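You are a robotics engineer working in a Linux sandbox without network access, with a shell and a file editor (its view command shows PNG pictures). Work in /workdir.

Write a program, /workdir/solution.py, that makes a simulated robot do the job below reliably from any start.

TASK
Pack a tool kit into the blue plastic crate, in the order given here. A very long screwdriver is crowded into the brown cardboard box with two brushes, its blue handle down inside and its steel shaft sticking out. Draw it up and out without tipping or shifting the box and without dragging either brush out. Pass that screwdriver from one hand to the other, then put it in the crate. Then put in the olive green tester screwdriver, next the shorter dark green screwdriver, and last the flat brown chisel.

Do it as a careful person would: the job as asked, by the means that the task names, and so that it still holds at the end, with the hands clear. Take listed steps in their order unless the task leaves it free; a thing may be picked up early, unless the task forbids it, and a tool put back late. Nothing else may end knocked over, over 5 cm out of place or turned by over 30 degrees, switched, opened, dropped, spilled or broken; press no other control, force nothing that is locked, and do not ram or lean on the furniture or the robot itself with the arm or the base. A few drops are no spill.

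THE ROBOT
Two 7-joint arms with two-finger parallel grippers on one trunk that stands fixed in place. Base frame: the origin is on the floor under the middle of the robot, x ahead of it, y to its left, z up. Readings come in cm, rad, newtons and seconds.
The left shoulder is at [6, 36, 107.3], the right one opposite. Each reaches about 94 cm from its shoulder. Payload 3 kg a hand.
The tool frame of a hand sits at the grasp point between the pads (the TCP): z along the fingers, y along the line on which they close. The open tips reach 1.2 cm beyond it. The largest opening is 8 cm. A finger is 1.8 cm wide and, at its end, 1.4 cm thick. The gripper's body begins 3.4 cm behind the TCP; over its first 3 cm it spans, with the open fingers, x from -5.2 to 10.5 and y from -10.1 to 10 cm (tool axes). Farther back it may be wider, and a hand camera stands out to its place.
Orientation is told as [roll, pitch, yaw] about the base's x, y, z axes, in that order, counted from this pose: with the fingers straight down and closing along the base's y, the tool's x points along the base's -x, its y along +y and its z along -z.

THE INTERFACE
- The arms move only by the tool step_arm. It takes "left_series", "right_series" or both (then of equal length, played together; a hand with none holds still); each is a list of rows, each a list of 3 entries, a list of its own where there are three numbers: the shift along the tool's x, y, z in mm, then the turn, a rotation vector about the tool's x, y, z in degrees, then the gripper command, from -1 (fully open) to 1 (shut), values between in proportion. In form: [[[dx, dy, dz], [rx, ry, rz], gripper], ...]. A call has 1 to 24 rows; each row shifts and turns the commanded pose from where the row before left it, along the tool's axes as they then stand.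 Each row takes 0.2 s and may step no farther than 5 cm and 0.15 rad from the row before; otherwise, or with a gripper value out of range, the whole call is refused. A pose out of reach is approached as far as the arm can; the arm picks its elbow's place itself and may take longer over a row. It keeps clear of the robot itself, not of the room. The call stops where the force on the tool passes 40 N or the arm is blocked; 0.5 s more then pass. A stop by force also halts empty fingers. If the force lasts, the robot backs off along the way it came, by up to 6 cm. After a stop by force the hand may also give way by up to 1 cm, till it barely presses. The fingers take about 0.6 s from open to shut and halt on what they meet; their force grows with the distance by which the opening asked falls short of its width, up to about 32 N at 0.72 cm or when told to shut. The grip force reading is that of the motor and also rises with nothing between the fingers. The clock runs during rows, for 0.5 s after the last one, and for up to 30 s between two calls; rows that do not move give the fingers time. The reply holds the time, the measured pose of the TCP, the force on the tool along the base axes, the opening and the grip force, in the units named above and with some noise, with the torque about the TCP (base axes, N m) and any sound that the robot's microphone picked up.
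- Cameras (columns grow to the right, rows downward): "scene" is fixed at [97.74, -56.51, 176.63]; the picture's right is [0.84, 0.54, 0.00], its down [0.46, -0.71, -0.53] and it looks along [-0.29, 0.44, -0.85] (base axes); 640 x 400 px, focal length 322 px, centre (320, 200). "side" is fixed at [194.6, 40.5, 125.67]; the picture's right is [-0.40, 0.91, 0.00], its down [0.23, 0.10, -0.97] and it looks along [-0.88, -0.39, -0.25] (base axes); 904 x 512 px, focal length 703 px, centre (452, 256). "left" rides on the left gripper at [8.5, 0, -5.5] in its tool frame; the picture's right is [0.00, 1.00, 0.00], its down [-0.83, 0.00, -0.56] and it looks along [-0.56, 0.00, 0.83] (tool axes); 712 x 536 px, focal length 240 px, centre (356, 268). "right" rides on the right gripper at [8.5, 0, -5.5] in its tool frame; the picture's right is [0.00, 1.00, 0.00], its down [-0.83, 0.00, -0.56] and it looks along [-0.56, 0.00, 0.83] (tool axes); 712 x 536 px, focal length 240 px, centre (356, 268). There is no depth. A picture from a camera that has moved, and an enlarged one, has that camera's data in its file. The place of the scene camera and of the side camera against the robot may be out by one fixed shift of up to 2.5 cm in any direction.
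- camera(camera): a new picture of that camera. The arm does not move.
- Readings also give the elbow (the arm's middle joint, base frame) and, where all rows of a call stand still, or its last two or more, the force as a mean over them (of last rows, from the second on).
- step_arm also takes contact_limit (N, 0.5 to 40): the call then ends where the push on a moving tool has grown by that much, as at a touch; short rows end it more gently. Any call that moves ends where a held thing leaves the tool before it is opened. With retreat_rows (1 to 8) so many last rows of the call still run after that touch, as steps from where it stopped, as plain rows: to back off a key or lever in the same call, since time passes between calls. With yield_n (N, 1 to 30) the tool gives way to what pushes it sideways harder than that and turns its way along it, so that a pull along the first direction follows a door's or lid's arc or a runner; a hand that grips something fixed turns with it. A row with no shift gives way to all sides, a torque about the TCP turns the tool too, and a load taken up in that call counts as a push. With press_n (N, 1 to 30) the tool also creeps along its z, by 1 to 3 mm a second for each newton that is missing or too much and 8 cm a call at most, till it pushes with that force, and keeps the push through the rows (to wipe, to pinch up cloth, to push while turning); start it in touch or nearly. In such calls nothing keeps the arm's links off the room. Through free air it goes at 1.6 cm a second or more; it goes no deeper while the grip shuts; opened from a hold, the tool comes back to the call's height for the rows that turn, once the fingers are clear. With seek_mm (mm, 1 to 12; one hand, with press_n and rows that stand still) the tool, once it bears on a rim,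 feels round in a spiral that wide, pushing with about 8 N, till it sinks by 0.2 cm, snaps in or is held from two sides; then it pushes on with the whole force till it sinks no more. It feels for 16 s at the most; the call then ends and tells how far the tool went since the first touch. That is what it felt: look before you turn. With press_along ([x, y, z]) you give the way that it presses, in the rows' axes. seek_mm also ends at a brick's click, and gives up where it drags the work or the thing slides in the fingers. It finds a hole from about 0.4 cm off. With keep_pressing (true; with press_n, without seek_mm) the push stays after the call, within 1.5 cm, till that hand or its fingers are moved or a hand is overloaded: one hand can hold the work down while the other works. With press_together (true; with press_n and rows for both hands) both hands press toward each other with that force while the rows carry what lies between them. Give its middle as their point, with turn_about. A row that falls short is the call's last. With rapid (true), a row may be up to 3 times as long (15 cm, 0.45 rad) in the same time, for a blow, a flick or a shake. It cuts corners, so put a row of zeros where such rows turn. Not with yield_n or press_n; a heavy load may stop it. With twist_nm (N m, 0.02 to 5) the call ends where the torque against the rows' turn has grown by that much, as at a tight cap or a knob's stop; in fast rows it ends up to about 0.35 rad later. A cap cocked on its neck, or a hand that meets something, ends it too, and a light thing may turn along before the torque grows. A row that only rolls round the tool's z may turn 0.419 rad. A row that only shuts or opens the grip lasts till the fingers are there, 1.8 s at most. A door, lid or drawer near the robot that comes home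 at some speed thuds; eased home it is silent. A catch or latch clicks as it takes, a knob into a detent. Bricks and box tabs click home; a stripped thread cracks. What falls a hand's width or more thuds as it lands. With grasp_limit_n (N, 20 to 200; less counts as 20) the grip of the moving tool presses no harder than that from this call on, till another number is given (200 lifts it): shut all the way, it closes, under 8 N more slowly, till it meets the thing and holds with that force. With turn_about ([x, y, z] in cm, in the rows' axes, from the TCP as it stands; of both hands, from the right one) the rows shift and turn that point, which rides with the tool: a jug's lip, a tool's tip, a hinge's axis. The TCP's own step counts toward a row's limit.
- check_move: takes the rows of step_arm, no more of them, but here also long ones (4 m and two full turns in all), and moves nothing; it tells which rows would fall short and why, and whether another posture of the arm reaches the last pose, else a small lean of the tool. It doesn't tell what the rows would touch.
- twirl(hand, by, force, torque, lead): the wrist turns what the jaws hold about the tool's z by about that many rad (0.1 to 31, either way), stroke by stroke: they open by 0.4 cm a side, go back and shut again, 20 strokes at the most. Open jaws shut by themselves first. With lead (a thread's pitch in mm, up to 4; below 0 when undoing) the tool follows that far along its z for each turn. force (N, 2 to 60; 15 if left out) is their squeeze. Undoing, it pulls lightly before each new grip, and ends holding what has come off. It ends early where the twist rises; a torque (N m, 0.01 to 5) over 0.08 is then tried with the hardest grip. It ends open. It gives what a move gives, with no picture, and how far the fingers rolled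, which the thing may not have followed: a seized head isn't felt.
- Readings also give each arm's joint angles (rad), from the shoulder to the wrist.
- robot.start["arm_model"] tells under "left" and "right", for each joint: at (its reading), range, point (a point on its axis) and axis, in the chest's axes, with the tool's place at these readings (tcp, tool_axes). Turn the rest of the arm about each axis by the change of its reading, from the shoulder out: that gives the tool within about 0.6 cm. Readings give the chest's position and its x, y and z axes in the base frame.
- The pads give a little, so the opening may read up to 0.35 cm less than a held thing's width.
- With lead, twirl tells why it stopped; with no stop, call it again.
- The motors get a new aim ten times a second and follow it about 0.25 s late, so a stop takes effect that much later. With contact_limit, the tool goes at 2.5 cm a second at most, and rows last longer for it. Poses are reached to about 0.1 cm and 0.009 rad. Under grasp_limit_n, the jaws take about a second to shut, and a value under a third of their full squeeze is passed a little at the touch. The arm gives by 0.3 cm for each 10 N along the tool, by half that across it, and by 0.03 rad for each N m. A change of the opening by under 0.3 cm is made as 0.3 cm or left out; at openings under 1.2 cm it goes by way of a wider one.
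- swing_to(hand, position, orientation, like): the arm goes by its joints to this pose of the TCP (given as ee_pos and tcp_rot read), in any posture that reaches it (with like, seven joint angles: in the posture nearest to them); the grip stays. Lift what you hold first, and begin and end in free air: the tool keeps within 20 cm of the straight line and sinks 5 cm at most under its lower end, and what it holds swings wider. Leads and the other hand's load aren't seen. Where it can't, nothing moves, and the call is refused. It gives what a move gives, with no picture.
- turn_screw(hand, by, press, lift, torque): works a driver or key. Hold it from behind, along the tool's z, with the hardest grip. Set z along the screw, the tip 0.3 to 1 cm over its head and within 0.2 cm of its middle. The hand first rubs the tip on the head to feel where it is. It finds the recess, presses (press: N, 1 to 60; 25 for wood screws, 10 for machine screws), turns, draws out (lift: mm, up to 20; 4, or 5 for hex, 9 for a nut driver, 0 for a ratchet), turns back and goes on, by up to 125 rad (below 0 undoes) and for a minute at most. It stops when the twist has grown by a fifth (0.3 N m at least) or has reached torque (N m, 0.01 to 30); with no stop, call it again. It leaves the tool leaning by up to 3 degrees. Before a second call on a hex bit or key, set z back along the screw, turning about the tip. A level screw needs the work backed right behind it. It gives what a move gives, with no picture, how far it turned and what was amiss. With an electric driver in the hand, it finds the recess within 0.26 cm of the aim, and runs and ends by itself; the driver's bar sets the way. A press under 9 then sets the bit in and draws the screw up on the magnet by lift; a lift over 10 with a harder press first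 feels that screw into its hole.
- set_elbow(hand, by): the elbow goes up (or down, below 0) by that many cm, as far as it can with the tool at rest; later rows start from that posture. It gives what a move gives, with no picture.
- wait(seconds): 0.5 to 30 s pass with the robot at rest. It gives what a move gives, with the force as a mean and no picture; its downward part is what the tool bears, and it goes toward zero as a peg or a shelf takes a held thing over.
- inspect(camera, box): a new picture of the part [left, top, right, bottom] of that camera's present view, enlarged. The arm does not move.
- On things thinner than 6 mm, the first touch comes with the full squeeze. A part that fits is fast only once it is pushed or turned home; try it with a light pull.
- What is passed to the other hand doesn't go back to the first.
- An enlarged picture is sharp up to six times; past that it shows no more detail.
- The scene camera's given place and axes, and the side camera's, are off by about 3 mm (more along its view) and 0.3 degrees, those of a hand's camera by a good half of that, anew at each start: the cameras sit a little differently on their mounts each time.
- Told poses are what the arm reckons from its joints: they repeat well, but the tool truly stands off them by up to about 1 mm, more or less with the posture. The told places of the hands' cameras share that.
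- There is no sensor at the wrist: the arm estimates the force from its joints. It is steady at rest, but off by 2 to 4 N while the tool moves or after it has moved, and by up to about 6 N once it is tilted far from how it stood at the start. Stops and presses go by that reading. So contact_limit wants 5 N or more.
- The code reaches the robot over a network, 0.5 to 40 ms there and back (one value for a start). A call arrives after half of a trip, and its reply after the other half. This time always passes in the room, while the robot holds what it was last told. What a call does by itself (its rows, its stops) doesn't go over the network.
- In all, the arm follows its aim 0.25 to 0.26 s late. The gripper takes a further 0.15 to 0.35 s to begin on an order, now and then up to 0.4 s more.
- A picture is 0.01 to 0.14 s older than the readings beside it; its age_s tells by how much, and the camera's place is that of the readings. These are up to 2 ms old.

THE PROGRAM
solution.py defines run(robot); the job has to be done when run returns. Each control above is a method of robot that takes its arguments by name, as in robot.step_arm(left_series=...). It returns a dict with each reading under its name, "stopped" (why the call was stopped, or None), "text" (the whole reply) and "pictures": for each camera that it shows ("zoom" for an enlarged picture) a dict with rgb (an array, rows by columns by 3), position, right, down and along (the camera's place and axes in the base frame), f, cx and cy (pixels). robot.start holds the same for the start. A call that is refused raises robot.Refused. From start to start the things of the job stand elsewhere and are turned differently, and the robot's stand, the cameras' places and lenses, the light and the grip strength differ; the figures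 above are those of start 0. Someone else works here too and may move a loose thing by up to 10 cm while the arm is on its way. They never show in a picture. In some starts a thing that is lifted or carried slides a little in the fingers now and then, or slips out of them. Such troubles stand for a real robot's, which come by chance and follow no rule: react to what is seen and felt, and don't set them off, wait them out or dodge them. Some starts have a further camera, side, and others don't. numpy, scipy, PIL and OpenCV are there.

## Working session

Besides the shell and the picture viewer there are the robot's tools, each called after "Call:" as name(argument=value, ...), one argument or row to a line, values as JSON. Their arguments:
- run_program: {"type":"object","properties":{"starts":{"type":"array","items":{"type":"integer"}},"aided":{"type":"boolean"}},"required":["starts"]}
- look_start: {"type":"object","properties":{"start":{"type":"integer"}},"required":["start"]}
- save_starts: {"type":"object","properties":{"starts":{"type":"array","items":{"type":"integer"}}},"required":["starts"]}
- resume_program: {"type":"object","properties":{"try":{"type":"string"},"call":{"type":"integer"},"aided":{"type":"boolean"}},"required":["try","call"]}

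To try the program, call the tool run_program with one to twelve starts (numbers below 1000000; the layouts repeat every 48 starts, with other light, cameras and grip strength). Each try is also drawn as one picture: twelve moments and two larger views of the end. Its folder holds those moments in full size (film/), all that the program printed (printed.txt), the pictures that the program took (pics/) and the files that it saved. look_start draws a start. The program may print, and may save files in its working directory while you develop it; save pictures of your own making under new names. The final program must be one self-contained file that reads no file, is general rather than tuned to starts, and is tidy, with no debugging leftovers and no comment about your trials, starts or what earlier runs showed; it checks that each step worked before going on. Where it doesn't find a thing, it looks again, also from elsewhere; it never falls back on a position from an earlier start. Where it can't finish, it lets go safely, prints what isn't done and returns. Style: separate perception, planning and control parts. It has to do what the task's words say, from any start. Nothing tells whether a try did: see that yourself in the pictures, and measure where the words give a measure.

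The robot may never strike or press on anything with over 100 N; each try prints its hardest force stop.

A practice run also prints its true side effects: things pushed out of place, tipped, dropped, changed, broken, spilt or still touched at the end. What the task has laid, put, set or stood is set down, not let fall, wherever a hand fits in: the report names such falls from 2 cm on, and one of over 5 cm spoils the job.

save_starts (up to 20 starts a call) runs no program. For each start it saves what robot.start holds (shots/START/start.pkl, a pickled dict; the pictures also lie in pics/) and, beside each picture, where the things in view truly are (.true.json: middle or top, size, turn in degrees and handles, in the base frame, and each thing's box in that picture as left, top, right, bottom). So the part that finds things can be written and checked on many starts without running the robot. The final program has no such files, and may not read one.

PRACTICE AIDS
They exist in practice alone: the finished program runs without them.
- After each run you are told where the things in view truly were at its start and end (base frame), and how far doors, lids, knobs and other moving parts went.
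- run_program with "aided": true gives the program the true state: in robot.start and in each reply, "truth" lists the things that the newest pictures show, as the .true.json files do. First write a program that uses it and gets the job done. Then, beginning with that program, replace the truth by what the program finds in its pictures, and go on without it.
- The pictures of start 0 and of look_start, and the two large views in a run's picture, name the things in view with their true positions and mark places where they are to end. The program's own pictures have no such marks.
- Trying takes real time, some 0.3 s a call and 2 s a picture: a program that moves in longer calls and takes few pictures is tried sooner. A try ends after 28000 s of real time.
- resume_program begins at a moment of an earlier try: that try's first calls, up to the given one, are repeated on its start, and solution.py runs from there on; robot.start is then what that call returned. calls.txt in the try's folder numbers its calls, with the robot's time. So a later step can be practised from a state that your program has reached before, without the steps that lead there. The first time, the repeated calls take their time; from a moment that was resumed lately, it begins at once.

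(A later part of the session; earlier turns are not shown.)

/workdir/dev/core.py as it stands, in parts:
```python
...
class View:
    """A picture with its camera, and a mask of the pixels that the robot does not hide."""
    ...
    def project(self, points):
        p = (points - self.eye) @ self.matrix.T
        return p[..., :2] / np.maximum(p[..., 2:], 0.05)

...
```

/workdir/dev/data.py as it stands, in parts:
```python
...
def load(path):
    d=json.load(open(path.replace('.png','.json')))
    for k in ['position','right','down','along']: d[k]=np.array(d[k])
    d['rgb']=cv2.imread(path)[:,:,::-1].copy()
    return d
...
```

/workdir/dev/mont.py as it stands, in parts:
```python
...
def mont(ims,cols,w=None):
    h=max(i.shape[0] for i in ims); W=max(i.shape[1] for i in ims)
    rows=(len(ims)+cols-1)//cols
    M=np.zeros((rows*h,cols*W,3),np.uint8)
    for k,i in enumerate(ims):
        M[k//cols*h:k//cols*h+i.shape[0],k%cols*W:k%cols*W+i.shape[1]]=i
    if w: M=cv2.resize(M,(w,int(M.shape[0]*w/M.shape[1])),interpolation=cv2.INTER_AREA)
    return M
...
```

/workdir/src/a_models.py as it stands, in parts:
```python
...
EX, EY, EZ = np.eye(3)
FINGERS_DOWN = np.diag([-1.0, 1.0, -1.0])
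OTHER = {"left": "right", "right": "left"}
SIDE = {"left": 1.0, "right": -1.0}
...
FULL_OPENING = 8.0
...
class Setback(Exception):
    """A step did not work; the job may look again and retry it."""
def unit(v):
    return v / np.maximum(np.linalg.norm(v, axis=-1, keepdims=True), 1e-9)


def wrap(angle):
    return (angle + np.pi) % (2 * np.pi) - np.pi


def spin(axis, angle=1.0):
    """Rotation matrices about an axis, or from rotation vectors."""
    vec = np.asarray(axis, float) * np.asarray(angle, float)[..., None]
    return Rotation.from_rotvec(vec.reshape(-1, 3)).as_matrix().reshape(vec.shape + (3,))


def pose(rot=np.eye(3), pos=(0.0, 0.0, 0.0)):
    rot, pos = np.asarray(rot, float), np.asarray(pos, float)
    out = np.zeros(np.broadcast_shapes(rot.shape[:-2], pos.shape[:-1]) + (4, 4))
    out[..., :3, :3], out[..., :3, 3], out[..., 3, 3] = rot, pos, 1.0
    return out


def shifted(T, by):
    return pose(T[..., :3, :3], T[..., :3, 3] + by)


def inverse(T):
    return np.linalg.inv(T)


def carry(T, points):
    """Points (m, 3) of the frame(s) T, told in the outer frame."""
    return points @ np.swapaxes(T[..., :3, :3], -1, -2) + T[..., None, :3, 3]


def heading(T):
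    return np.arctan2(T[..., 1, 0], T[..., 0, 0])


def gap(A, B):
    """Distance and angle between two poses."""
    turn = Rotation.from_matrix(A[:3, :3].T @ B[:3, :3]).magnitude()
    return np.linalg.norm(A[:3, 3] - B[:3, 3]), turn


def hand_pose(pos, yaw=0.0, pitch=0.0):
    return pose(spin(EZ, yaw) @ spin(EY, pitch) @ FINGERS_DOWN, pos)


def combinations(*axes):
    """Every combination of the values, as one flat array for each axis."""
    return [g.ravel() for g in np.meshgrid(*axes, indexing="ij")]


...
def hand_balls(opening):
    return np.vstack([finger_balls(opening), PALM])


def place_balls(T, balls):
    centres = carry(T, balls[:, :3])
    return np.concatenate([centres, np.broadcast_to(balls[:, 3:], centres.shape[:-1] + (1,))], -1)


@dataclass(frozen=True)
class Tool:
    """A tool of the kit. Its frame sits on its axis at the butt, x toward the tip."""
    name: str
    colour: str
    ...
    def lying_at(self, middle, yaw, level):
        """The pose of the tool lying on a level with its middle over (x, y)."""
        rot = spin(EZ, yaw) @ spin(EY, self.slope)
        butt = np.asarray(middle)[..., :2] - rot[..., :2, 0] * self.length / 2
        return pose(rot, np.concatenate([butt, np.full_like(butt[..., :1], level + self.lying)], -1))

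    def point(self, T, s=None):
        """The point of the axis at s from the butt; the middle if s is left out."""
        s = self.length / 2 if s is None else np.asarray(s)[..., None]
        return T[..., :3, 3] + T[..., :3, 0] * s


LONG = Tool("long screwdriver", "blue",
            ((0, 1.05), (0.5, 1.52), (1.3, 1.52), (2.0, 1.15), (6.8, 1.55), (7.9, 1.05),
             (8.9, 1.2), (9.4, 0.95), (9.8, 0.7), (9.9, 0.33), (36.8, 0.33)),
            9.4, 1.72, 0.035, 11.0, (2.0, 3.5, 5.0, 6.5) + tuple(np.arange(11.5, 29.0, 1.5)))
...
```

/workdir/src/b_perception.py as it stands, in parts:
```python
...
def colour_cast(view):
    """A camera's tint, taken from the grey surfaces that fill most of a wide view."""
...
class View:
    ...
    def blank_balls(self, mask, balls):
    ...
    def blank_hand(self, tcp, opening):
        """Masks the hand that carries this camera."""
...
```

```bash
cd /workdir && cat dev/base.py dev/build.py dev/t_perc.py dev/tab.py dev/data.py dev/mont.py && python3 dev/tab.py
```

```text
import time
import numpy as np
from scipy.spatial.transform import Rotation as Rot
R0 = np.diag([-1.0, 1.0, -1.0])
def rpy(r,p,y): return Rot.from_euler('xyz',[r,p,y]).as_matrix()@R0
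class Bot:
    def __init__(s, robot):
        s.r=robot; s.last=robot.start; s.g={'left':-1,'right':-1}
    def pose(s,h): return np.array(s.last[h+'_ee_pos']), rpy(*s.last[h+'_tcp_rot'])
    def rows(s,h,p1,R1,step=4.5,n=None):
        p,R=s.pose(h); p1=np.array(p1,float); rv=Rot.from_matrix(R.T@R1).as_rotvec()
        n=n or max(1,int(np.ceil(max(np.linalg.norm(p1-p)/step,np.linalg.norm(rv)/0.14))))
        out=[]
        for k in range(n):
            Rk=R@Rot.from_rotvec(rv*k/n).as_matrix()
            out.append([list(Rk.T@(p1-p)/n*10),list(np.degrees(rv/n)),s.g[h]])
        return out
    def go(s,h,p,R,step=4.5,**kw):
        rows=s.rows(h,p,R,step)
        for i in range(0,len(rows),24):
            t=time.time()
            s.last=s.r.step_arm(**{h+'_series':rows[i:i+24]},**kw)
            print('go',h,np.round(p,1),'->',s.last[h+'_ee_pos'],s.last[h+'_tcp_rot'],'F',s.last[h+'_ft_force'],'M',s.last[h+'_moment'],'w',s.last[h+'_gripper_width'],s.last['stopped'],list(s.last['pictures']),'t',s.last['t'],round(time.time()-t,1))
            if s.last['stopped']: break
        return s.last
    def grip(s,h,g,n=1,**kw):
        s.g[h]=g
        s.last=s.r.step_arm(**{h+'_series':[[[0,0,0],[0,0,0],g]]*n},**kw)
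        print('grip',h,g,s.last[h+'_gripper_width'],s.last[h+'_finger_force'],s.last[h+'_ft_force'],s.last['stopped'],s.last['t'])
import glob,sys
parts=sorted(glob.glob('/workdir/src/*.py'))
src=''.join(open(p).read() for p in parts)
open('/workdir/dev/core.py','w').write(src)
extra=''.join('\n\n'+open('/workdir/dev/'+a).read() for a in sys.argv[1:])
open('/workdir/solution.py','w').write(src+extra)
print(len(src.splitlines()),'lines')
import sys,time,pickle,os
sys.path.insert(0,'/workdir/dev')
from core import *
import core
from data import pics; from tab import truth
CAM=np.array([8.5,0,-5.5]); CAX=np.array([[0,1,0],[-0.8274,0,-0.5616],[-0.5616,0,0.8274]])
def mk(p,opening=8,cast=0.):
    v=View(p,cast); R=np.array([p['right'],p['down'],p['along']]).T@CAX
    v.blank_hand(pose(R,v.eye-R@CAM),opening); return v
def mkall(p):
    casts={h:colour_cast(mk(p['000_'+h])) for h in ['left','right']}
    return {k:mk(v,8,casts['left' if v['position'][1]>0 else 'right']) for k,v in p.items() if k[:3]!='000'}
def true_room(T):
    c=T['resale crate']; b=T['box']
    box=pose(spin(EZ,np.radians(b['yaw'])),(*b['centre'][:2],75))
    pts=np.vstack([chain((-20.3,y,z),(8,y,z),0.5)[:,:3] for y in (-1,0,1) for z in (16,17,18)]+[chain((-14.2,y,z+21),(-5,y,z+11),0.5)[:,:3] for y in (3.5,4.5,5.5) for z in (-1,0,1)])
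    ex=T['long']['centre'][0]; edge=53 if ex>79.5 else 48 if ex>73 else 43
    return Room(75.,np.array([[edge,-80],[125,-80],[125,50],[edge,50.]]),pose(spin(EZ,np.radians(c['yaw'])),(*c['top'][:2],75)),box,carry(box,pts),np.empty((0,3)))
NAMES={LONG:'long',TESTER:'tester screwdriver',SHORT:'short',CHISEL:'cold chisel'}
def err(T,t,mod=180):
    c=t.get('centre',t.get('top')); return np.round(T[:2,3]-c[:2],2),round((np.degrees(heading(T))-t['yaw']+mod/2)%mod-mod/2,1)
def report(views,room,T):
    for tool in KIT:
        t0=time.time(); S=sight_tool(views,room,tool,np.array([60,0,75.]),np.array([40,55])); t=T[NAMES[tool]]
        if not S: print('  ',tool.name,'NONE'); continue
        s=S[0]; P=pose(s.pose[:3,:3],tool.point(s.pose))
        rivals=[x.score for x in S if np.linalg.norm(tool.point(x.pose)-P[:3,3])>1.5]
        e=err(P,t,180 if tool.flat else 360); print(' |',tool.name[:2],'%.1f %.0f'%(np.linalg.norm(e[0]),e[1]),'%.2f/%.2f'%(s.score,max(rivals,default=0)),'%.0fs'%(time.time()-t0) if tool.flat else '',end='\n' if tool.flat else '')
if __name__=='__main__':
  for s in sys.argv[1:]:
    T=truth(int(s)%48); fn=f'/workdir/dev/cloud{s}.pkl'
    if os.path.exists(f'/workdir/runs/007_start{s}'):
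        p=mkall(pics(f'007_start{s}')); print(s,end=''); report([v for k,v in p.items() if k.endswith('zoom')],true_room(T),T); continue
    p=mkall(pics(f'008_start{s}'))
    V={h:[v for k,v in p.items() if k.endswith(h)] for h in ['right','left']}
    if not os.path.exists(fn):
        t0=time.time(); C=[stereo_cloud(v[4],v[:4]) for v in V.values()]; print('stereo',time.time()-t0)
        pickle.dump(C,open(fn,'wb'))
    C=pickle.load(open(fn,'rb')); t0=time.time()
    room=build_room(np.vstack([c[0] for c in C]),np.vstack([c[1] for c in C]),V['left'][::2]+V['right'][4:])
    print(s,'level %.2f'%room.level,'crate',*err(room.crate,T['resale crate']),'box',*err(room.box,T['box']),len(room.clutter),len(room.brush),'edge',room.outline[:,0].min(),'%.1fs'%(time.time()-t0),fit_crate(V['left'][4:],room.crate)[1])
    pickle.dump(room,open(f'/workdir/dev/room{s}.pkl','wb'))
    report([v for k,v in p.items() if k.endswith('zoom')],room,T)
import json,glob,pickle,sys
def truth(i):
    T={}
    for f in glob.glob(f'/workdir/shots/{i}/pics/*.true.json'):
        for t in json.load(open(f))['things']:
            n=t['name']
            if n=='screwdriver': n='long' if t['size'][0]>20 else 'short'
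            T[n]=t
    return T
if __name__=='__main__':
  for i in range(60):
    T=truth(i)
    s=pickle.load(open(f'shots/{i}/start.pkl','rb'))
    o=f'{i:2d} '
    for n in ['long','box','resale crate','tester screwdriver','short','cold chisel']:
        t=T.get(n)
        if t is None: o+=f'| {n[:4]} -- '; continue
        c=t.get('centre',t.get('top'))
        o+=f"|{n[:2]} {c[0]:.0f},{c[1]:.0f},{c[2]:.1f} {t['yaw']:.0f}"+(f" t{t['tilt']}" if n=='long' else '')
    print(o, 'side' in s, [k for k in T if k not in ['long','box','resale crate','tester screwdriver','short','cold chisel','plastic crate']])
import json,glob,cv2,numpy as np,os
def load(path):
    d=json.load(open(path.replace('.png','.json')))
    for k in ['position','right','down','along']: d[k]=np.array(d[k])
    d['rgb']=cv2.imread(path)[:,:,::-1].copy()
    return d
def pics(run): return {os.path.basename(f)[:-4]:load(f) for f in sorted(glob.glob(f'/workdir/runs/{run}/pics/*.png'))}
import sys,pickle,cv2,numpy as np
def mont(ims,cols,w=None):
    h=max(i.shape[0] for i in ims); W=max(i.shape[1] for i in ims)
    rows=(len(ims)+cols-1)//cols
    M=np.zeros((rows*h,cols*W,3),np.uint8)
    for k,i in enumerate(ims):
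        M[k//cols*h:k//cols*h+i.shape[0],k%cols*W:k%cols*W+i.shape[1]]=i
    if w: M=cv2.resize(M,(w,int(M.shape[0]*w/M.shape[1])),interpolation=cv2.INTER_AREA)
    return M
if __name__=='__main__':
    cam=sys.argv[1]; ids=list(map(int,sys.argv[3:]))
    ims=[]
    for i in ids:
        s=pickle.load(open(f'shots/{i}/start.pkl','rb'))
        if cam not in s['pictures']: continue
        im=s['pictures'][cam]['rgb'][:,:,::-1].copy()
        cv2.putText(im,str(i),(5,25),0,0.9,(0,255,255),2); ims.append(im)
    cv2.imwrite(sys.argv[2],mont(ims,3,1920))
 0 |lo 82,-31,76.1 -90 t2|bo 103,-27,82.5 36|re 90,25,76.2 -166|te 72,-9,75.7 43|sh 58,-15,75.8 177|co 58,-37,75.5 118 False []
 1 |lo 82,-26,76.1 -90 t2|bo 108,-15,82.5 -113|re 71,31,76.2 -93|te 60,-2,75.7 63|sh 70,-10,75.8 -54|co 62,-22,75.5 96 False []
 2 |lo 82,-21,76.1 -90 t2|bo 109,-12,82.5 -72|re 90,33,76.2 -107|te 55,18,75.7 87|sh 71,-7,75.8 179|co 61,5,75.5 -58 False []
 3 |lo 80,-31,76.0 -71 t23|bo 90,-9,82.5 -122|re 97,28,76.2 -174|te 59,5,75.7 -178|sh 71,-10,75.8 165|co 62,-36,75.5 -127 False []
 4 |lo 77,-31,76.1 -90 t2|bo 85,-1,82.7 -66|re 86,27,76.2 -178|te 58,-9,75.7 -168|sh 66,-15,75.8 -162|co 56,-28,75.5 -117 False []
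 5 |lo 82,-26,76.1 -90 t2|bo 103,-12,82.5 47|re 95,30,76.2 -176|te 67,-22,75.7 -36|sh 68,-10,75.8 98|co 63,-34,75.5 -70 False []
 6 |lo 82,-26,76.1 -90 t2|bo 100,-9,82.5 135|re 79,27,76.2 88|te 58,15,75.7 76|sh 63,-9,75.8 -39|co 63,-23,75.5 -18 False []
 7 |lo 82,-21,76.1 -90 t2|bo 104,-10,82.5 92|re 90,33,76.2 -3|te 63,-17,75.7 17|sh 59,2,75.8 25|co 55,-26,75.5 -106 False []
 8 |lo 82,-26,76.1 -90 t2|bo 94,-12,82.5 82|re 71,29,76.2 157|te 62,-24,75.7 179|sh 62,-12,75.8 174|co 59,-36,75.5 78 False []
 9 |lo 76,-30,76.0 -89 t23|bo 94,-24,82.5 4|re 74,24,76.2 -153|te 61,-18,75.7 174|sh 57,-11,75.8 -45|co 52,-34,75.5 -69 False []
10 |lo 77,-26,76.1 -90 t2|bo 88,-3,82.5 -22|re 77,23,76.2 0|te 51,6,75.7 -81|sh 51,-12,75.8 -62|co 62,-4,75.5 -123 False []
11 |lo 72,-21,76.1 -90 t2|bo 95,-20,82.5 92|re 61,30,76.2 -8|te 59,4,75.7 -76|sh 60,-6,75.8 25|co 53,-35,75.5 82 False ['hand brush']
12 |lo 77,-31,76.1 -90 t2|bo 99,-32,82.5 172|re 83,20,76.2 -168|te 52,-2,75.7 -31|sh 59,-17,75.8 -104|co 58,-38,75.5 70 False []
13 |lo 77,-26,76.1 -90 t2|bo 98,-22,82.5 -18|re 75,30,76.2 -84|te 58,-4,75.7 -164|sh 54,2,75.8 3|co 53,-17,75.5 -141 False []
14 |lo 77,-26,76.1 -90 t2|bo 97,-10,82.5 -24|re 86,31,76.2 -23|te 70,1,75.7 -34|sh 70,-12,75.8 -102|co 55,-27,75.5 -173 False []
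15 |lo 77,-21,76.1 -90 t2|bo 101,-7,82.5 -63|re 87,34,76.2 7|te 66,7,75.7 35|sh 65,-7,75.8 -148|co 50,-4,75.5 99 False []
16 |lo 77,-26,76.1 -90 t2|bo 89,-2,82.5 170|re 75,30,76.2 172|te 59,2,75.7 173|sh 59,-10,75.8 -167|co 55,-28,75.5 120 False []
17 |lo 77,-26,76.1 -90 t2|bo 100,-8,82.5 -166|re 90,25,76.2 -176|te 55,-13,75.7 1|sh 69,-6,75.8 -26|co 60,-5,75.5 -107 False []
18 |lo 82,-30,76.0 -86 t68|bo 93,-16,82.5 49|re 86,24,76.2 162|te 64,-17,75.7 -4|sh 67,-11,75.8 171|co 59,-25,75.5 164 False []
19 |lo 72,-21,76.1 -90 t2|bo 97,-7,82.5 117|re 66,28,76.2 161|te 47,-2,75.7 -77|sh 65,0,75.8 60|co 48,-16,75.5 111 False []
20 |lo 72,-31,76.1 -90 t2|bo 84,-26,82.5 101|re 70,31,76.2 -178|te 59,1,75.7 -142|sh 50,-16,75.8 136|co 47,-38,75.5 -77 False ['hand brush', 'wire brush']
21 |lo 82,-26,76.1 -90 t2|bo 109,-10,82.5 -172|re 95,26,76.2 -10|te 66,-4,75.7 -16|sh 75,-6,75.8 -96|co 57,-17,75.5 73 False []
22 |lo 68,-27,76.0 -83 t112|bo 85,-23,82.5 49|re 79,29,76.2 104|te 54,-2,75.7 -53|sh 66,-6,75.8 -174|co 73,1,75.5 -150 False ['hand brush', 'wire brush']
23 |lo 77,-21,76.1 -90 t2|bo 100,-11,82.5 -128|re 79,31,76.2 176|te 57,4,75.7 84|sh 64,-5,75.8 44|co 57,-20,75.5 -38 False []
24 |lo 77,-21,76.1 -90 t2|bo 94,-16,82.5 106|re 76,33,76.2 1|te 52,8,75.7 -99|sh 56,-4,75.8 142|co 58,-34,75.5 -92 False []
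25 |lo 82,-26,76.1 -90 t2|bo 94,2,82.5 -150|re 80,33,76.2 6|te 58,-2,75.7 -38|sh 72,-9,75.8 115|co 72,1,75.5 -37 False []
26 |lo 74,-27,76.0 -86 t68|bo 82,-3,82.6 -120|re 76,26,76.2 -1|te 61,-2,75.7 -164|sh 65,-13,75.8 -55|co 51,-29,75.5 93 False ['hand brush']
27 |lo 82,-31,76.1 -90 t2|bo 103,-8,82.5 101|re 98,26,76.2 -176|te 55,-14,75.7 -74|sh 66,-8,75.8 93|co 58,-35,75.5 -168 False []
28 |lo 77,-26,76.1 -90 t2|bo 100,-16,82.5 -61|re 90,30,76.2 85|te 63,9,75.7 -77|sh 63,-14,75.8 -66|co 57,-37,75.5 145 False []
29 |lo 72,-26,76.1 -90 t2|bo 92,-21,82.5 -121|re 77,24,76.2 -161|te 48,-3,75.7 173|sh 58,-13,75.8 -110|co 51,-35,75.5 -98 False []
30 |lo 77,-21,76.1 -90 t2|bo 98,6,82.5 19|re 66,36,76.2 -95|te 65,6,75.7 145|sh 59,-4,75.8 18|co 65,-13,75.5 -60 False []
31 |lo 82,-26,76.1 -90 t2|bo 105,-12,82.5 68|re 92,24,76.2 71|te 68,-22,75.7 -43|sh 60,-8,75.8 -169|co 57,-28,75.5 -60 False []
32 |lo 80,-25,76.0 -80 t23|bo 89,-8,82.5 -138|re 84,30,76.2 -4|te 61,10,75.7 6|sh 71,-5,75.8 79|co 58,-10,75.5 -20 False ['hand brush']
33 |lo 82,-31,76.1 -90 t2|bo 107,-20,82.5 -71|re 96,24,76.2 -9|te 72,-6,75.7 -36|sh 57,-12,75.8 133|co 58,-26,75.5 148 False []
34 |lo 66,-29,76.0 -78 t157|bo 80,-14,82.5 -57|re 78,32,76.2 167|te 55,-14,75.7 -2|sh 58,-8,75.7 157|co 50,-21,75.5 49 False ['hand brush']
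35 |lo 82,-26,76.1 -90 t2|bo 93,-5,82.6 -77|re 82,23,76.2 0|te 70,2,75.7 -167|sh 70,-6,75.8 -176|co 60,-20,75.5 83 False []
36 |lo 76,-22,76.0 -83 t112|bo 84,-9,82.5 77|re 82,28,76.2 -178|te 58,6,75.7 -32|sh 54,-2,75.8 180|co 53,-23,75.5 178 False ['hand brush']
37 |lo 82,-26,76.1 -90 t2|bo 70,-31,82.5 135|re 72,27,76.2 -10|te 56,-13,75.7 98|sh 72,-3,75.8 69|co 66,-18,75.5 0 False ['hand brush', 'wire brush']
38 |lo 77,-31,76.1 -90 t2|bo 98,-33,82.5 -139|re 68,22,76.2 -50|te 56,-29,75.7 6|sh 56,-16,75.8 -138|co 56,-37,75.5 105 False []
39 |lo 77,-26,76.1 -90 t2|bo 103,-13,82.5 57|re 88,29,76.2 -56|te 52,-4,75.7 -98|sh 67,-6,75.8 106|co 52,-30,75.5 64 False []
40 |lo 77,-21,76.1 -90 t2|bo 87,4,82.5 -178|re 77,28,76.2 0|te 54,23,75.7 94|sh 67,-1,75.8 -169|co 62,-9,75.5 112 False ['hand brush', 'wire brush']
41 |lo 72,-26,76.1 -90 t2|bo 96,-12,82.5 72|re 76,30,76.2 -41|te 46,10,75.7 71|sh 52,-14,75.8 -123|co 51,-33,75.5 121 False []
42 |lo 77,-26,76.1 -90 t2|bo 101,-29,82.5 174|re 84,22,76.2 -179|te 70,3,75.7 -9|sh 57,-5,75.8 -95|co 49,-30,75.5 -87 False []
43 |lo 72,-26,76.1 -90 t2|bo 83,-18,82.5 52|re 75,22,76.2 -88|te 52,-3,75.7 53|sh 62,-12,75.8 -11|co 55,-31,75.5 10 False ['hand brush', 'wire brush']
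44 |lo 83,-31,76.0 -101 t68|bo 109,-19,82.5 18|re 96,26,76.2 -11|te 74,-5,75.7 165|sh 79,-15,75.7 -10|co 58,-28,75.5 -66 False []
45 |lo 72,-21,76.1 -90 t2|bo 90,-7,82.5 89|re 70,35,76.2 -97|te 53,8,75.7 -24|sh 57,-7,75.8 -53|co 56,-22,75.5 21 False []
46 |lo 77,-31,76.1 -90 t2|bo 104,-22,82.5 88|re 80,22,76.2 -6|te 52,7,75.7 -135|sh 61,-8,75.8 61|co 53,-21,75.5 63 False []
47 |lo 77,-26,76.1 -90 t2|bo 97,-26,82.5 -23|re 69,29,76.2 -117|te 70,-2,75.7 -78|sh 61,-9,75.8 18|co 53,-24,75.5 69 False []
48 |lo 82,-31,76.1 -90 t2|bo 103,-27,82.5 36|re 90,25,76.2 -166|te 72,-9,75.7 43|sh 58,-15,75.8 177|co 58,-37,75.5 118 False []
49 |lo 82,-26,76.1 -90 t2|bo 108,-15,82.5 -113|re 71,31,76.2 -93|te 60,-2,75.7 63|sh 70,-10,75.8 -54|co 62,-22,75.5 96 False []
50 |lo 82,-21,76.1 -90 t2|bo 109,-12,82.5 -72|re 90,33,76.2 -107|te 55,18,75.7 87|sh 71,-7,75.8 179|co 61,5,75.5 -58 False []
51 |lo 80,-31,76.0 -71 t23|bo 90,-9,82.5 -122|re 97,28,76.2 -174|te 59,5,75.7 -178|sh 71,-10,75.8 165|co 62,-36,75.5 -127 False []
52 |lo 77,-31,76.1 -90 t2|bo 85,-1,82.7 -66|re 86,27,76.2 -178|te 58,-9,75.7 -168|sh 66,-15,75.8 -162|co 56,-28,75.5 -117 False []
53 |lo 82,-26,76.1 -90 t2|bo 103,-12,82.5 47|re 95,30,76.2 -176|te 67,-22,75.7 -36|sh 68,-10,75.8 98|co 63,-34,75.5 -70 False []
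54 |lo 82,-26,76.1 -90 t2|bo 100,-9,82.5 135|re 79,27,76.2 88|te 58,15,75.7 76|sh 63,-9,75.8 -39|co 63,-23,75.5 -18 False []
55 |lo 82,-21,76.1 -90 t2|bo 104,-10,82.5 92|re 90,33,76.2 -3|te 63,-17,75.7 17|sh 59,2,75.8 25|co 55,-26,75.5 -106 False []
56 |lo 82,-26,76.1 -90 t2|bo 94,-12,82.5 82|re 71,29,76.2 157|te 62,-24,75.7 179|sh 62,-12,75.8 174|co 59,-36,75.5 78 False []
57 |lo 76,-30,76.0 -89 t23|bo 94,-24,82.5 4|re 74,24,76.2 -153|te 61,-18,75.7 174|sh 57,-11,75.8 -45|co 52,-34,75.5 -69 False []
58 |lo 77,-26,76.1 -90 t2|bo 88,-3,82.5 -22|re 77,23,76.2 0|te 51,6,75.7 -81|sh 51,-12,75.8 -62|co 62,-4,75.5 -123 False ['hand brush']
59 |lo 72,-21,76.1 -90 t2|bo 95,-20,82.5 92|re 61,30,76.2 -8|te 59,4,75.7 -76|sh 60,-6,75.8 25|co 53,-35,75.5 82 False []
```

```bash
cd /workdir && python3 -c "
import pickle,numpy as np
np.set_printoptions(precision=3,suppress=True)
s=pickle.load(open('shots/0/start.pkl','rb'))
for k,v in s.items():
    if k not in('pictures',): print(k,v)
"
```

```text
stopped None
text t: 0.0
left_ee_pos: [63.25, 17.96, 123.32]
left_tcp_rot: [0.0, 0.0, 0.0]
left_ft_force: [0.0, 0.0, 0.0]
left_moment: [0.0, 0.0, 0.0]
left_gripper_width: 7.99
left_finger_force: 0.1
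left_joint angles: [0.234, 0.138, 0.079, 1.478, -0.01, 1.527, 0.312]
left_elbow: [18.01, 32.48, 137.5]
right_ee_pos: [49.95, -31.37, 119.6]
right_tcp_rot: [0.0, 0.0, 0.0]
right_ft_force: [0.0, 0.0, 0.0]
right_moment: [0.0, 0.0, 0.0]
right_gripper_width: 7.99
right_finger_force: 0.0
right_joint angles: [0.014, -0.377, 0.077, 2.143, 0.028, 1.374, 0.08]
right_elbow: [2.02, -35.42, 139.7]
chest position: [-0.02, 0.01, 107.31]
chest axes: [[1.0, 0.0, 0.0], [0.0, 1.0, 0.0], [0.0, 0.0, 1.0]]
t 0.0
left_ee_pos [63.25, 17.96, 123.32]
left_tcp_rot [0.0, 0.0, 0.0]
left_ft_force [0.0, 0.0, 0.0]
left_moment [0.0, 0.0, 0.0]
left_gripper_width 7.99
left_finger_force 0.1
left_joint angles [0.234, 0.138, 0.079, 1.478, -0.01, 1.527, 0.312]
left_elbow [18.01, 32.48, 137.5]
right_ee_pos [49.95, -31.37, 119.6]
right_tcp_rot [0.0, 0.0, 0.0]
right_ft_force [0.0, 0.0, 0.0]
right_moment [0.0, 0.0, 0.0]
right_gripper_width 7.99
right_finger_force 0.0
right_joint angles [0.014, -0.377, 0.077, 2.143, 0.028, 1.374, 0.08]
right_elbow [2.02, -35.42, 139.7]
chest position [-0.02, 0.01, 107.31]
chest axes [[1.0, 0.0, 0.0], [0.0, 1.0, 0.0], [0.0, 0.0, 1.0]]
arm_model {'left': {'at': [0.23387, 0.13753, 0.07871, 1.47812, -0.01082, 1.52646, 0.31206], 'range': [[-2.86234, 2.86234], [-1.72788, 1.72788], [-2.86234, 2.86234], [0.10472, 3.03687], [-2.86234, 2.86234], [-0.57596, 3.12414], [-3.64774, 2.07694]], 'point': [[6.0, 36.0, 0.0], [6.0, 36.0, 0.0], [10.21, 35.0, 31.3], [17.99, 32.48, 30.17], [54.87, 20.67, 36.71], [54.87, 20.67, 36.71], [63.25, 17.97, 26.01]], 'axis': [[0.0, 0.0, -1.0], [0.2317, 0.9728, 0.0], [-0.1334, 0.0318, -0.9906], [0.3067, 0.9518, -0.0108], [-0.9507, 0.3068, 0.0444], [0.3071, 0.9517, 0.0], [0.0002, -0.0001, 1.0]], 'slides': [False, False, False, False, False, False, False], 'tcp': [63.24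, 17.97, 16.01], 'tool_axes': [[-1.0, 0.0001, 0.0002], [0.0001, 1.0, 0.0001], [-0.0002, 0.0001, -1.0]]}, 'right': {'at': [0.01431, -0.37629, 0.07645, 2.14239, 0.02862, 1.3741, 0.07976], 'range': [[-2.86234, 2.86234], [-1.72788, 1.72788], [-2.86234, 2.86234], [0.10472, 3.03687], [-2.86234, 2.86234], [-0.57596, 3.12414], [-3.64774, 2.07694]], 'point': [[6.0, -36.0, 0.0], [6.0, -36.0, 0.0], [-5.61, -36.17, 29.39], [2.03, -35.43, 32.41], [41.16, -32.06, 33.01], [41.16, -32.06, 33.01], [49.93, -31.35, 22.31]], 'axis': [[0.0, 0.0, 1.0], [-0.0144, 0.9999, 0.0], [-0.3674, -0.0053, 0.9301], [-0.0853, 0.996, -0.0281], [0.9777, 0.0783, -0.1951], [-0.0798, 0.9968, 0.0], [0.0003, 0.0001, -1.0]], 'slides': [False, False, False, False, False, False, False], 'tcp': [49.94, -31.35, 12.31], 'tool_axes': [[-1.0, -0.0002, -0.0003], [-0.0002, 1.0, 0.0001], [0.0003, 0.0001, -1.0]]}}
```

View /workdir/start0/pics/000_scene.png

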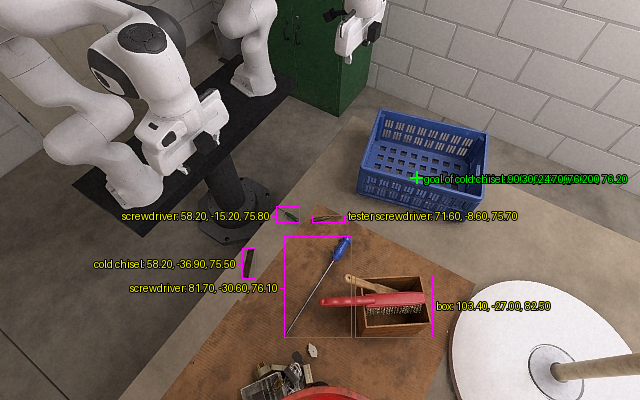

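```bash
cd /workdir
cat > dev/arm0.py <<'E'
import sys,pickle
sys.path.insert(0,'/workdir/dev')
from core import *
from mont import mont
ims=[]
for i in [0,3,7,12]:
    s=pickle.load(open(f'/workdir/shots/{i}/start.pkl','rb'))
    print(i,list(s['pictures']))
    for cam in ['scene','side']:
        if cam not in s['pictures']: continue
        v=View(s['pictures'][cam]); im=v.rgb[:,:,::-1].copy(); k=2
        im=cv2.resize(im,None,fx=k,fy=k,interpolation=cv2.INTER_CUBIC)
        for h in ['left','right']:
            m=s['arm_model'][h]; P=np.array(m['point'])+s['chest position']; A=np.array(m['axis'])
            W=P[4]
            for p,c in [(W,(0,255,0)),(W+13*A[5],(0,0,255)),(W-13*A[5],(255,0,0))]:
                u=(v.project(p)+.5)*k; cv2.circle(im,(int(u[0]),int(u[1])),4,c,-1)
        ims.append(im[:500,:1280] if cam=='scene' else im[:500,400:1680])
cv2.imwrite('/workdir/dev/m1.png',mont(ims[:6],2,1900))
E
python3 dev/build.py && python3 dev/arm0.py; ls runs/005_start0/pics runs/006_start0/pics
```

```text
781 lines
0 ['scene', 'right', 'left', 'side']
3 ['scene', 'right', 'left', 'side']
7 ['scene', 'right', 'left', 'side']
12 ['scene', 'right', 'left', 'side']
runs/005_start0/pics:
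000_left.json
000_left.png
000_right.json
000_right.png
000_scene.json
000_scene.png
000_side.json
000_side.png
002_scene.json
002_scene.png

runs/006_start0/pics:
000_left.json
000_left.png
000_right.json
000_right.png
000_scene.json
000_scene.png
000_side.json
000_side.png
001_zoom.json
001_zoom.png
003_zoom.json
003_zoom.png
007_right.json
007_right.png
008_zoom.json
008_zoom.png
009_zoom.json
009_zoom.png
010_zoom.json
010_zoom.png
```

View /workdir/dev/m1.png

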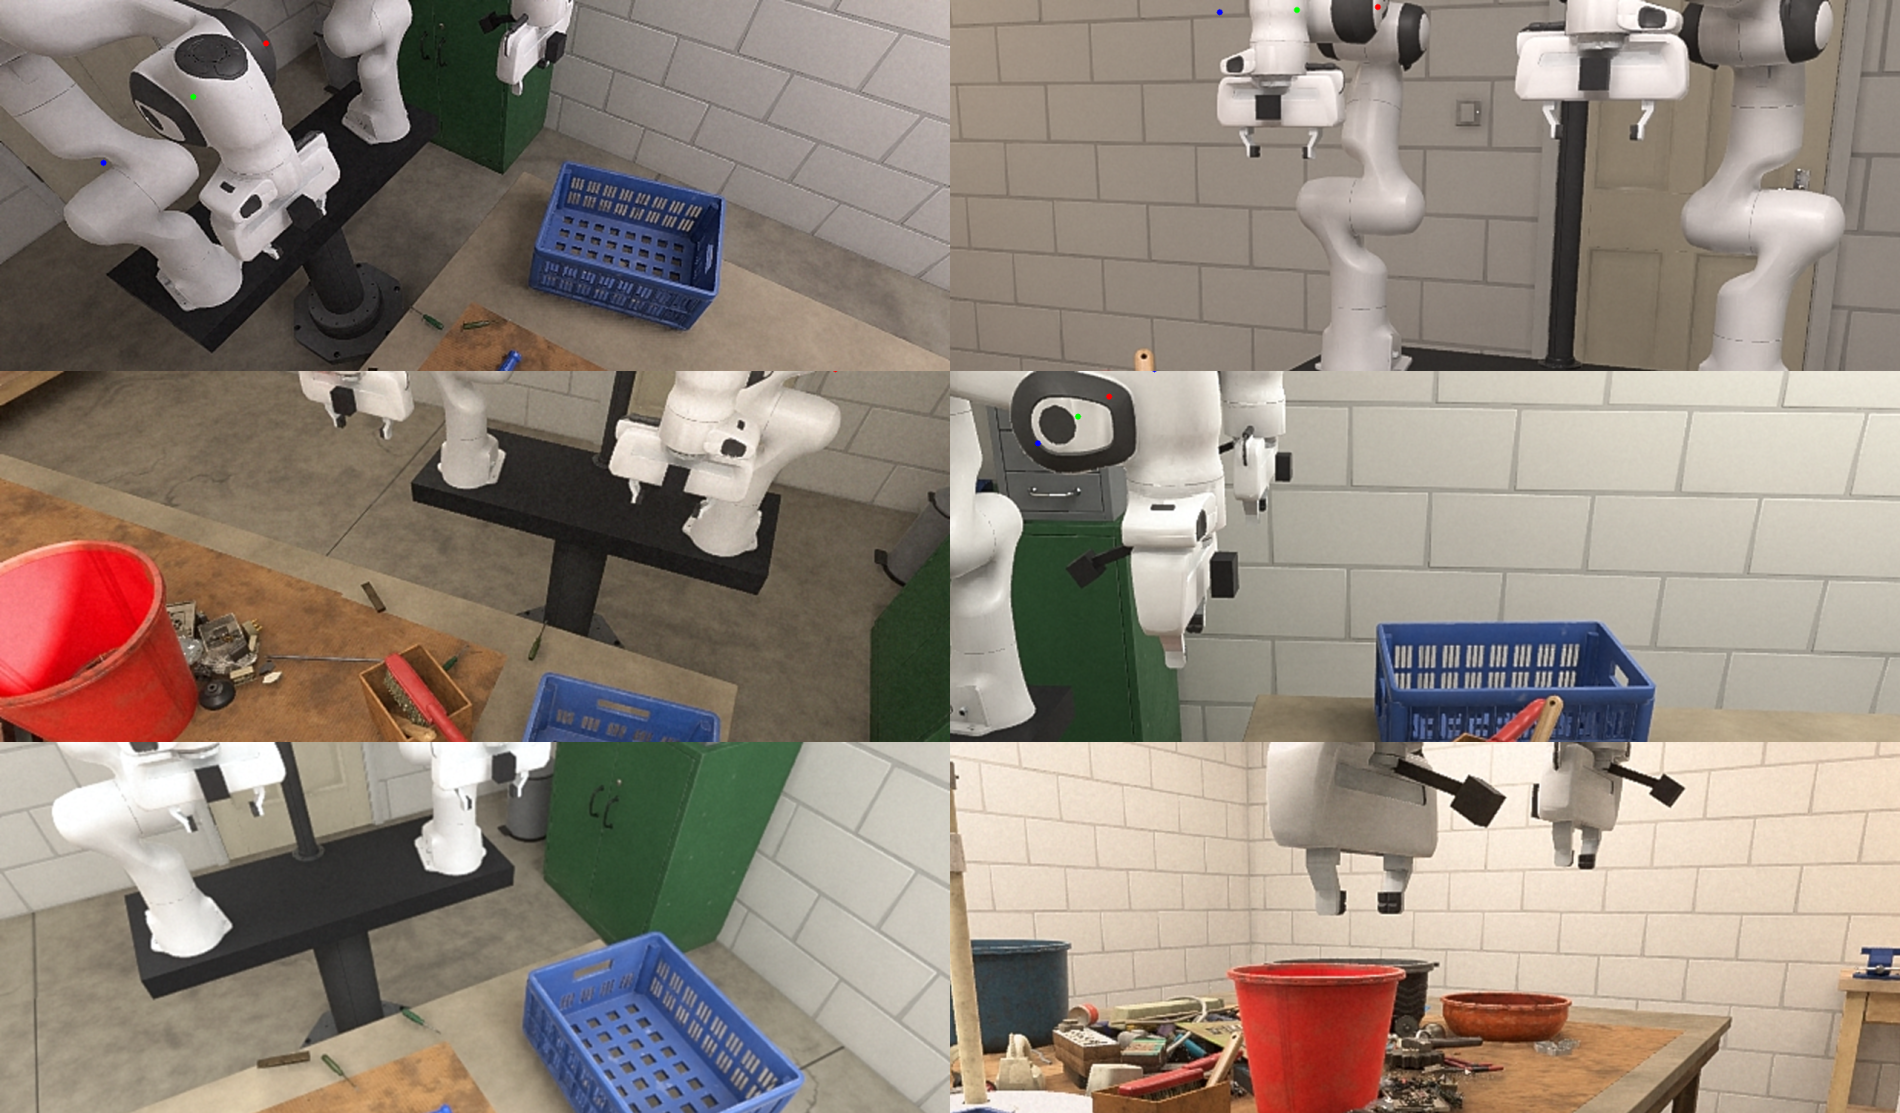

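```bash
cd /workdir && python3 - <<'E'
s=open('src/a_models.py').read()
add='''

class Arm:
    """The posture that an arm takes, with its elbow up, for poses of its hand."""

    def __init__(self, hand, model, chest):
        points = carry(chest, np.array(model["point"]))
        axes = np.array(model["axis"]) @ chest[:3, :3].T
        tcp = chest @ pose(np.array(model["tool_axes"]).T, model["tcp"])
        self.inward = SIDE[hand]
        self.shoulder, elbow, wrist = points[[1, 3, 4]]
        self.upper, self.fore = np.linalg.norm([elbow - self.shoulder, wrist - elbow], axis=1)
        self.crank = np.arccos(abs(unit(wrist - elbow) @ axes[4]))
        x, y, z = (wrist - tcp[:3, 3]) @ tcp[:3, :3]
        self.back, self.aside = -z, np.hypot(x, y)
        low, high = model["range"][6]
        way = np.sign(axes[6] @ tcp[:3, 2])
        self.roll_middle = np.arctan2(y, x) - way * ((low + high) / 2 - model["at"][6])
        self.roll_range = (high - low) / 2

    def posture(self, T):
        """The balls of the arm, and how far it is from the limits of reach, roll and wrist (cm)."""
        z = T[..., :3, 2]
        neck = T[..., :3, 3] - z * self.back
        forearm = line = unit(neck - self.shoulder)
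        for _ in range(4):
            lead = forearm + 0.1 * line
            offset = unit(z * dot(lead, z) - lead)
            wrist = neck + offset * self.aside
            span = np.linalg.norm(wrist - self.shoulder, axis=-1, keepdims=True)
            line = (wrist - self.shoulder) / span
            up = unit(EZ - line * line[..., 2:])
            bend = np.arccos(np.clip((self.fore ** 2 + span ** 2 - self.upper ** 2) / (2 * self.fore * span), -1, 1))
            forearm = line * np.cos(bend + self.crank) - up * np.sin(bend + self.crank)
        elbow = wrist - self.fore * (line * np.cos(bend) - up * np.sin(bend))
        hinge = np.cross(offset, z)
        bulge = hinge * self.inward
        roll = np.arctan2(dot(offset, T[..., :3, 1]), dot(offset, T[..., :3, 0]))
        limits = np.concatenate([self.upper + self.fore - span,
                                 10 * (self.roll_range - np.abs(wrap(roll - self.roll_middle))),
                                 10 * dot(np.cross(z, forearm), np.cross(line, up))], -1)
        rods = ((neck, wrist, 4.8, 4), (wrist - bulge * 0.8, wrist + bulge * 8, 4.9, 5),
                (wrist + bulge * 8 - forearm * 4, wrist + bulge * 5 - forearm * 18, 4.7, 4),
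                (wrist - forearm * 20, wrist - forearm * 34, 6.2, 4), (elbow, self.shoulder, 9.0, 4))
        centres = np.concatenate([np.linspace(a, np.broadcast_to(b, a.shape), n, axis=-2) for a, b, _, n in rods], -2)
        radii = np.concatenate([np.full(n, radius) for _, _, radius, n in rods])
        return np.concatenate([centres, np.broadcast_to(radii[:, None], centres.shape[:-1] + (1,))], -1), limits
'''
s=s.replace('''def wrap(angle):''','''def dot(a, b):
    return np.sum(a * b, axis=-1, keepdims=True)


def wrap(angle):''')
s=s.replace('''@dataclass(frozen=True)
class Tool:''',add.lstrip('\n')+'''

@dataclass(frozen=True)
class Tool:''')
open('src/a_models.py','w').write(s)
E
python3 dev/build.py && python3 - <<'E'
import sys,pickle
sys.path.insert(0,'/workdir/dev')
from core import *
np.set_printoptions(precision=2,suppress=True)
for i in [0,3,7]:
    s=pickle.load(open(f'/workdir/shots/{i}/start.pkl','rb'))
    chest=pose(np.array(s['chest axes']).T,s['chest position'])
    for h in ['left','right']:
        a=Arm(h,s['arm_model'][h],chest)
        r=s[h+'_tcp_rot']
        T=pose(Rotation.from_euler('xyz',r).as_matrix()@FINGERS_DOWN,s[h+'_ee_pos'])
        b,l=a.posture(T)
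        print(h,a.upper,a.fore,a.crank,a.back,a.aside,a.roll_middle,a.roll_range)
        print('  wrist',b[3],np.array(s['arm_model'][h]['point'][4])+s['chest position'],'elbow',b[17],s[h+'_elbow'],'bulge',b[8,:3]-b[3,:3],l,s[h+'_joint angles'])
E
```

```text
832 lines
left 32.65546508626085 39.27317277735527 0.21190056890136982 20.698056 8.799284207729006 -0.7854383830068741 2.86234
  wrist [ 54.86  20.61 144.02   4.8 ] [ 54.85  20.68 144.02] elbow [ 17.93  32.25 137.47   9.  ] [18.01, 32.48, 137.5] bulge [-2.4  -7.63  0.  ] [ 8.89 17.72  9.99] [0.234, 0.138, 0.079, 1.478, -0.01, 1.527, 0.312]
right 32.65721819138917 39.27943227695634 0.21149534133066203 20.702704999999987 8.802304497056442 0.7848476548060975 2.86234
  wrist [ 41.2  -32.29 140.3    4.8 ] [ 41.14 -32.05 140.32] elbow [  2.14 -36.39 139.74   9.  ] [2.02, -35.42, 139.7] bulge [-0.84  7.96  0.  ] [23.54 19.73  9.81] [0.014, -0.377, 0.077, 2.143, 0.028, 1.374, 0.08]
left 32.65817814881901 39.28050534298152 0.21164071754834526 20.697956 8.800133940217956 -0.7860959350925452 2.86234
  wrist [ 48.99  24.27 136.53   4.8 ] [ 48.98  24.23 136.52] elbow [ 11.21  34.58 139.5    9.  ] [11.11, 34.31, 139.52] bulge [-2.11 -7.72  0.  ] [18.65 18.1   9.59] [0.168, -0.091, 0.094, 1.948, 0.009, 1.283, 0.26]
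right 32.66174214581947 39.28022148613727 0.21163120094313034 20.696488000000016 8.800839777778313 0.7862710526211314 2.86234
  wrist [ 48.99 -33.43 137.23   4.8 ] [ 49.01 -33.38 137.23] elbow [  9.86 -35.77 139.72   9.  ] [9.9, -35.59, 139.7] bulge [-0.48  7.99  0.  ] [19.5  20.16  9.62] [0.009, -0.136, 0.049, 1.983, 0.007, 1.297, 0.054]
left 32.65941212040878 39.27816392822582 0.21141253881724556 20.695693000227703 8.798321120045275 -0.7853684055371286 2.86234
  wrist [ 43.51  24.07 138.09   4.8 ] [ 43.39  23.82 138.08] elbow [  6.12  35.95 139.96   9.  ] [5.8, 34.91, 139.9] bulge [-2.42 -7.62  0.  ] [21.97 17.67  9.67] [0.155, -0.255, 0.138, 2.082, 0.037, 1.311, 0.281]
right 32.660626153764774 39.27647974650931 0.21168782075722825 20.701892999275717 8.797280912313257 0.7854133359621062 2.86234
  wrist [ 39.04 -23.63 142.95   4.8 ] [ 38.89 -23.2  142.94] elbow [  2.38 -37.36 139.73   9.  ] [1.7, -35.41, 139.7] bulge [-2.8   7.49  0.01] [21.77 17.19  9.92] [0.161, -0.379, 0.161, 2.073, 0.061, 1.445, 0.302]
```

```bash
cd /workdir && python3 - <<'E'
s=open('src/a_models.py').read()
s=s.replace('''def combinations(*axes):''','''def coordinates(T):
    """A hand's pose as position, tilt (two numbers) and yaw; paths are straight in these."""
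    tilt = unit(np.cross(-EZ, T[:3, 2])) * np.arccos(np.clip(-T[2, 2], -1, 1))
    return np.r_[T[:3, 3], tilt[:2], heading(spin(-tilt) @ T[:3, :3] @ FINGERS_DOWN)]


def from_coordinates(c):
    return pose(spin(c[..., [3, 4, 5]] * (1, 1, 0)) @ spin(EZ, c[..., 5]) @ FINGERS_DOWN, c[..., :3])


def leg_size(a, b):
    """The distance and, at most, the angle between two sets of coordinates."""
    return np.linalg.norm(b[:3] - a[:3]), np.linalg.norm(b[3:5] - a[3:5]) + abs(b[5] - a[5])


def combinations(*axes):''')
open('src/a_models.py','w').write(s)
E
cat > src/d_control.py <<'E'


# =============================================================================
# Control
# =============================================================================

class Rig:
    """Moves the arms, works the grippers and takes pictures; keeps the newest readings."""
    MOST_ROWS = 24
    TOUCH = 7.0

    def __init__(self, robot):
        self.robot, self.reading = robot, robot.start
        chest = pose(np.array(robot.start["chest axes"]).T, robot.start["chest position"])
        self.arms = {hand: Arm(hand, robot.start["arm_model"][hand], chest) for hand in SIDE}
        self.asked = {hand: FULL_OPENING for hand in SIDE}
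        self.casts = {hand: 0.0 for hand in SIDE}
        self.casts = {hand: colour_cast(self.view(hand, robot.start["pictures"][hand])) for hand in SIDE}

    def tcp(self, hand):
        rot = Rotation.from_euler("xyz", self.reading[hand + "_tcp_rot"]).as_matrix()
        return pose(rot @ FINGERS_DOWN, self.reading[hand + "_ee_pos"])

    def opening(self, hand):
        return self.reading[hand + "_gripper_width"]

    def body(self, hand):
        """The balls of an arm and its hand as they stand."""
        T = self.tcp(hand)
        return np.vstack([place_balls(T, hand_balls(self.opening(hand))), self.arms[hand].posture(T)[0]])

    def view(self, hand, picture):
        view = View(picture, self.casts[hand])
        view.blank_hand(self.tcp(hand), self.opening(hand))
        view.blank_balls(view.clear, self.body(OTHER[hand]))
        return view

    def look(self, hand, box=None):
        """A view from a hand's camera: all of it, or the enlarged part within a box of pixels."""
        if box is None:
            return self.view(hand, self.robot.camera(camera=hand)["pictures"][hand])
        return self.view(hand, self.robot.inspect(camera=hand, box=list(box))["pictures"]["zoom"])

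    def rows(self, hand, poses):
        """The rows that lead a hand from the first of the poses through the others."""
        steps = inverse(poses[:-1]) @ poses[1:]
        turns = Rotation.from_matrix(steps[:, :3, :3]).as_rotvec(degrees=True)
        grip = 1 - 2 * self.asked[hand] / FULL_OPENING
        return [[(10 * step[:3, 3]).tolist(), turn.tolist(), grip] for step, turn in zip(steps, turns)]

    def leg(self, hand, goal):
        """Coordinates of the hand as it stands and of a goal, less than a half turn apart."""
        start, goal = coordinates(self.tcp(hand)), coordinates(goal)
        goal[5] = start[5] + wrap(goal[5] - start[5])
        return start, goal

    def send(self, series, **limits):
        self.reading = self.robot.step_arm(**{hand + "_series": rows for hand, rows in series.items()}, **limits)
        return self.reading["stopped"]

    def glide(self, goals, pace=1.0):
        """Takes one hand or both straight to their goals, easing in and out."""
        while True:
            legs = {hand: self.leg(hand, goal) for hand, goal in goals.items()}
            need = max(np.max(np.array(leg_size(*leg)) / (3.0, 0.095)) for leg in legs.values()) / pace + 1
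            parts = int(np.ceil(need / self.MOST_ROWS))
            t = np.linspace(0, 1, int(np.ceil(need / parts)) + 1)[:, None]
            poses = {hand: from_coordinates(a + (b - a) * t * t * (3 - 2 * t) / parts) for hand, (a, b) in legs.items()}
            stopped = self.send({hand: self.rows(hand, poses[hand]) for hand in goals})
            if stopped:
                raise Setback(f"a move was stopped: {stopped}")
            for hand in goals:
                distance, angle = gap(self.tcp(hand), poses[hand][-1])
                if distance > 1.5 or angle > 0.12:
                    raise Setback(f"the {hand} hand fell short")
            if parts == 1:
                return

    def feel(self, hand, goal, step=0.5):
        """Takes a hand slowly toward a goal; tells why it stopped on the way, if it did."""
        a, b = self.leg(hand, goal)
        count = np.clip(np.ceil(np.max(np.array(leg_size(a, b)) / (step, 0.05))), 1, self.MOST_ROWS)
        poses = from_coordinates(np.linspace(a, b, int(count) + 1))
        return self.send({hand: self.rows(hand, poses)}, contact_limit=self.TOUCH)

    def grip(self, hand, opening):
        self.asked[hand] = float(np.clip(opening, 0, FULL_OPENING))
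        self.send({hand: self.rows(hand, np.array([self.tcp(hand)] * 2))})
E
cat > dev/x_hold.py <<'E'
def run(robot):
    np.set_printoptions(precision=2, suppress=True)
    rig = Rig(robot)
    h = "right"
    def truth():
        r = robot.camera(camera="scene")
        tr = r["truth"]
        tr = tr["things"] if isinstance(tr, dict) and "things" in tr else tr
        return [t for t in tr if t["name"] == "screwdriver" and t["size"][0] > 20][0]
    def show(tag):
        r = rig.reading
        print(tag, r["t"], r[h + "_ee_pos"], "F", r[h + "_ft_force"], r.get(h + "_mean force"), "M", r[h + "_moment"], "w", r[h + "_gripper_width"], r[h + "_finger_force"], r["stopped"])
    for s in (12, 16, 21, 6.5, 4.5, 2.0):
        t = truth()
        print(s, t)
        yaw = np.radians(t["yaw"])
        T = LONG.lying_at(np.array(t["centre"]), yaw, 75.0)
        p = LONG.point(T, s)
        G = hand_pose((p[0], p[1], 76.3), yaw + np.pi)
        rig.asked[h] = 5.5
        rig.glide({h: shifted(G, EZ * 9)})
        print(rig.feel(h, shifted(G, EZ * 0.8))); show("near")
        print(rig.feel(h, shifted(G, -EZ * 0.7), 0.15)); show("touch")
        rig.glide({h: G}); rig.reading = robot.wait(seconds=0.5); show("at")
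        rig.grip(h, 0); show("shut")
        try:
            rig.glide({h: shifted(G, EZ * 10)}, 0.5)
            rig.reading = robot.wait(seconds=1); show("up")
            print(truth()["centre"])
            rig.glide({h: shifted(G, EZ * 10 - EX * 10)}); rig.glide({h: shifted(G, EZ * 10)})
            rig.reading = robot.wait(seconds=5); show("later")
            print(truth()["centre"])
            robot.camera(camera="right")
        except Setback as e:
            print(e); show("setback")
        print(rig.feel(h, shifted(G, EZ * 0.1))); show("down")
        rig.grip(h, 5.5); show("open")
        rig.glide({h: shifted(G, EZ * 9)})
    print(rig.reading["text"])
E
python3 dev/build.py x_hold.py
```

```text
935 lines
```

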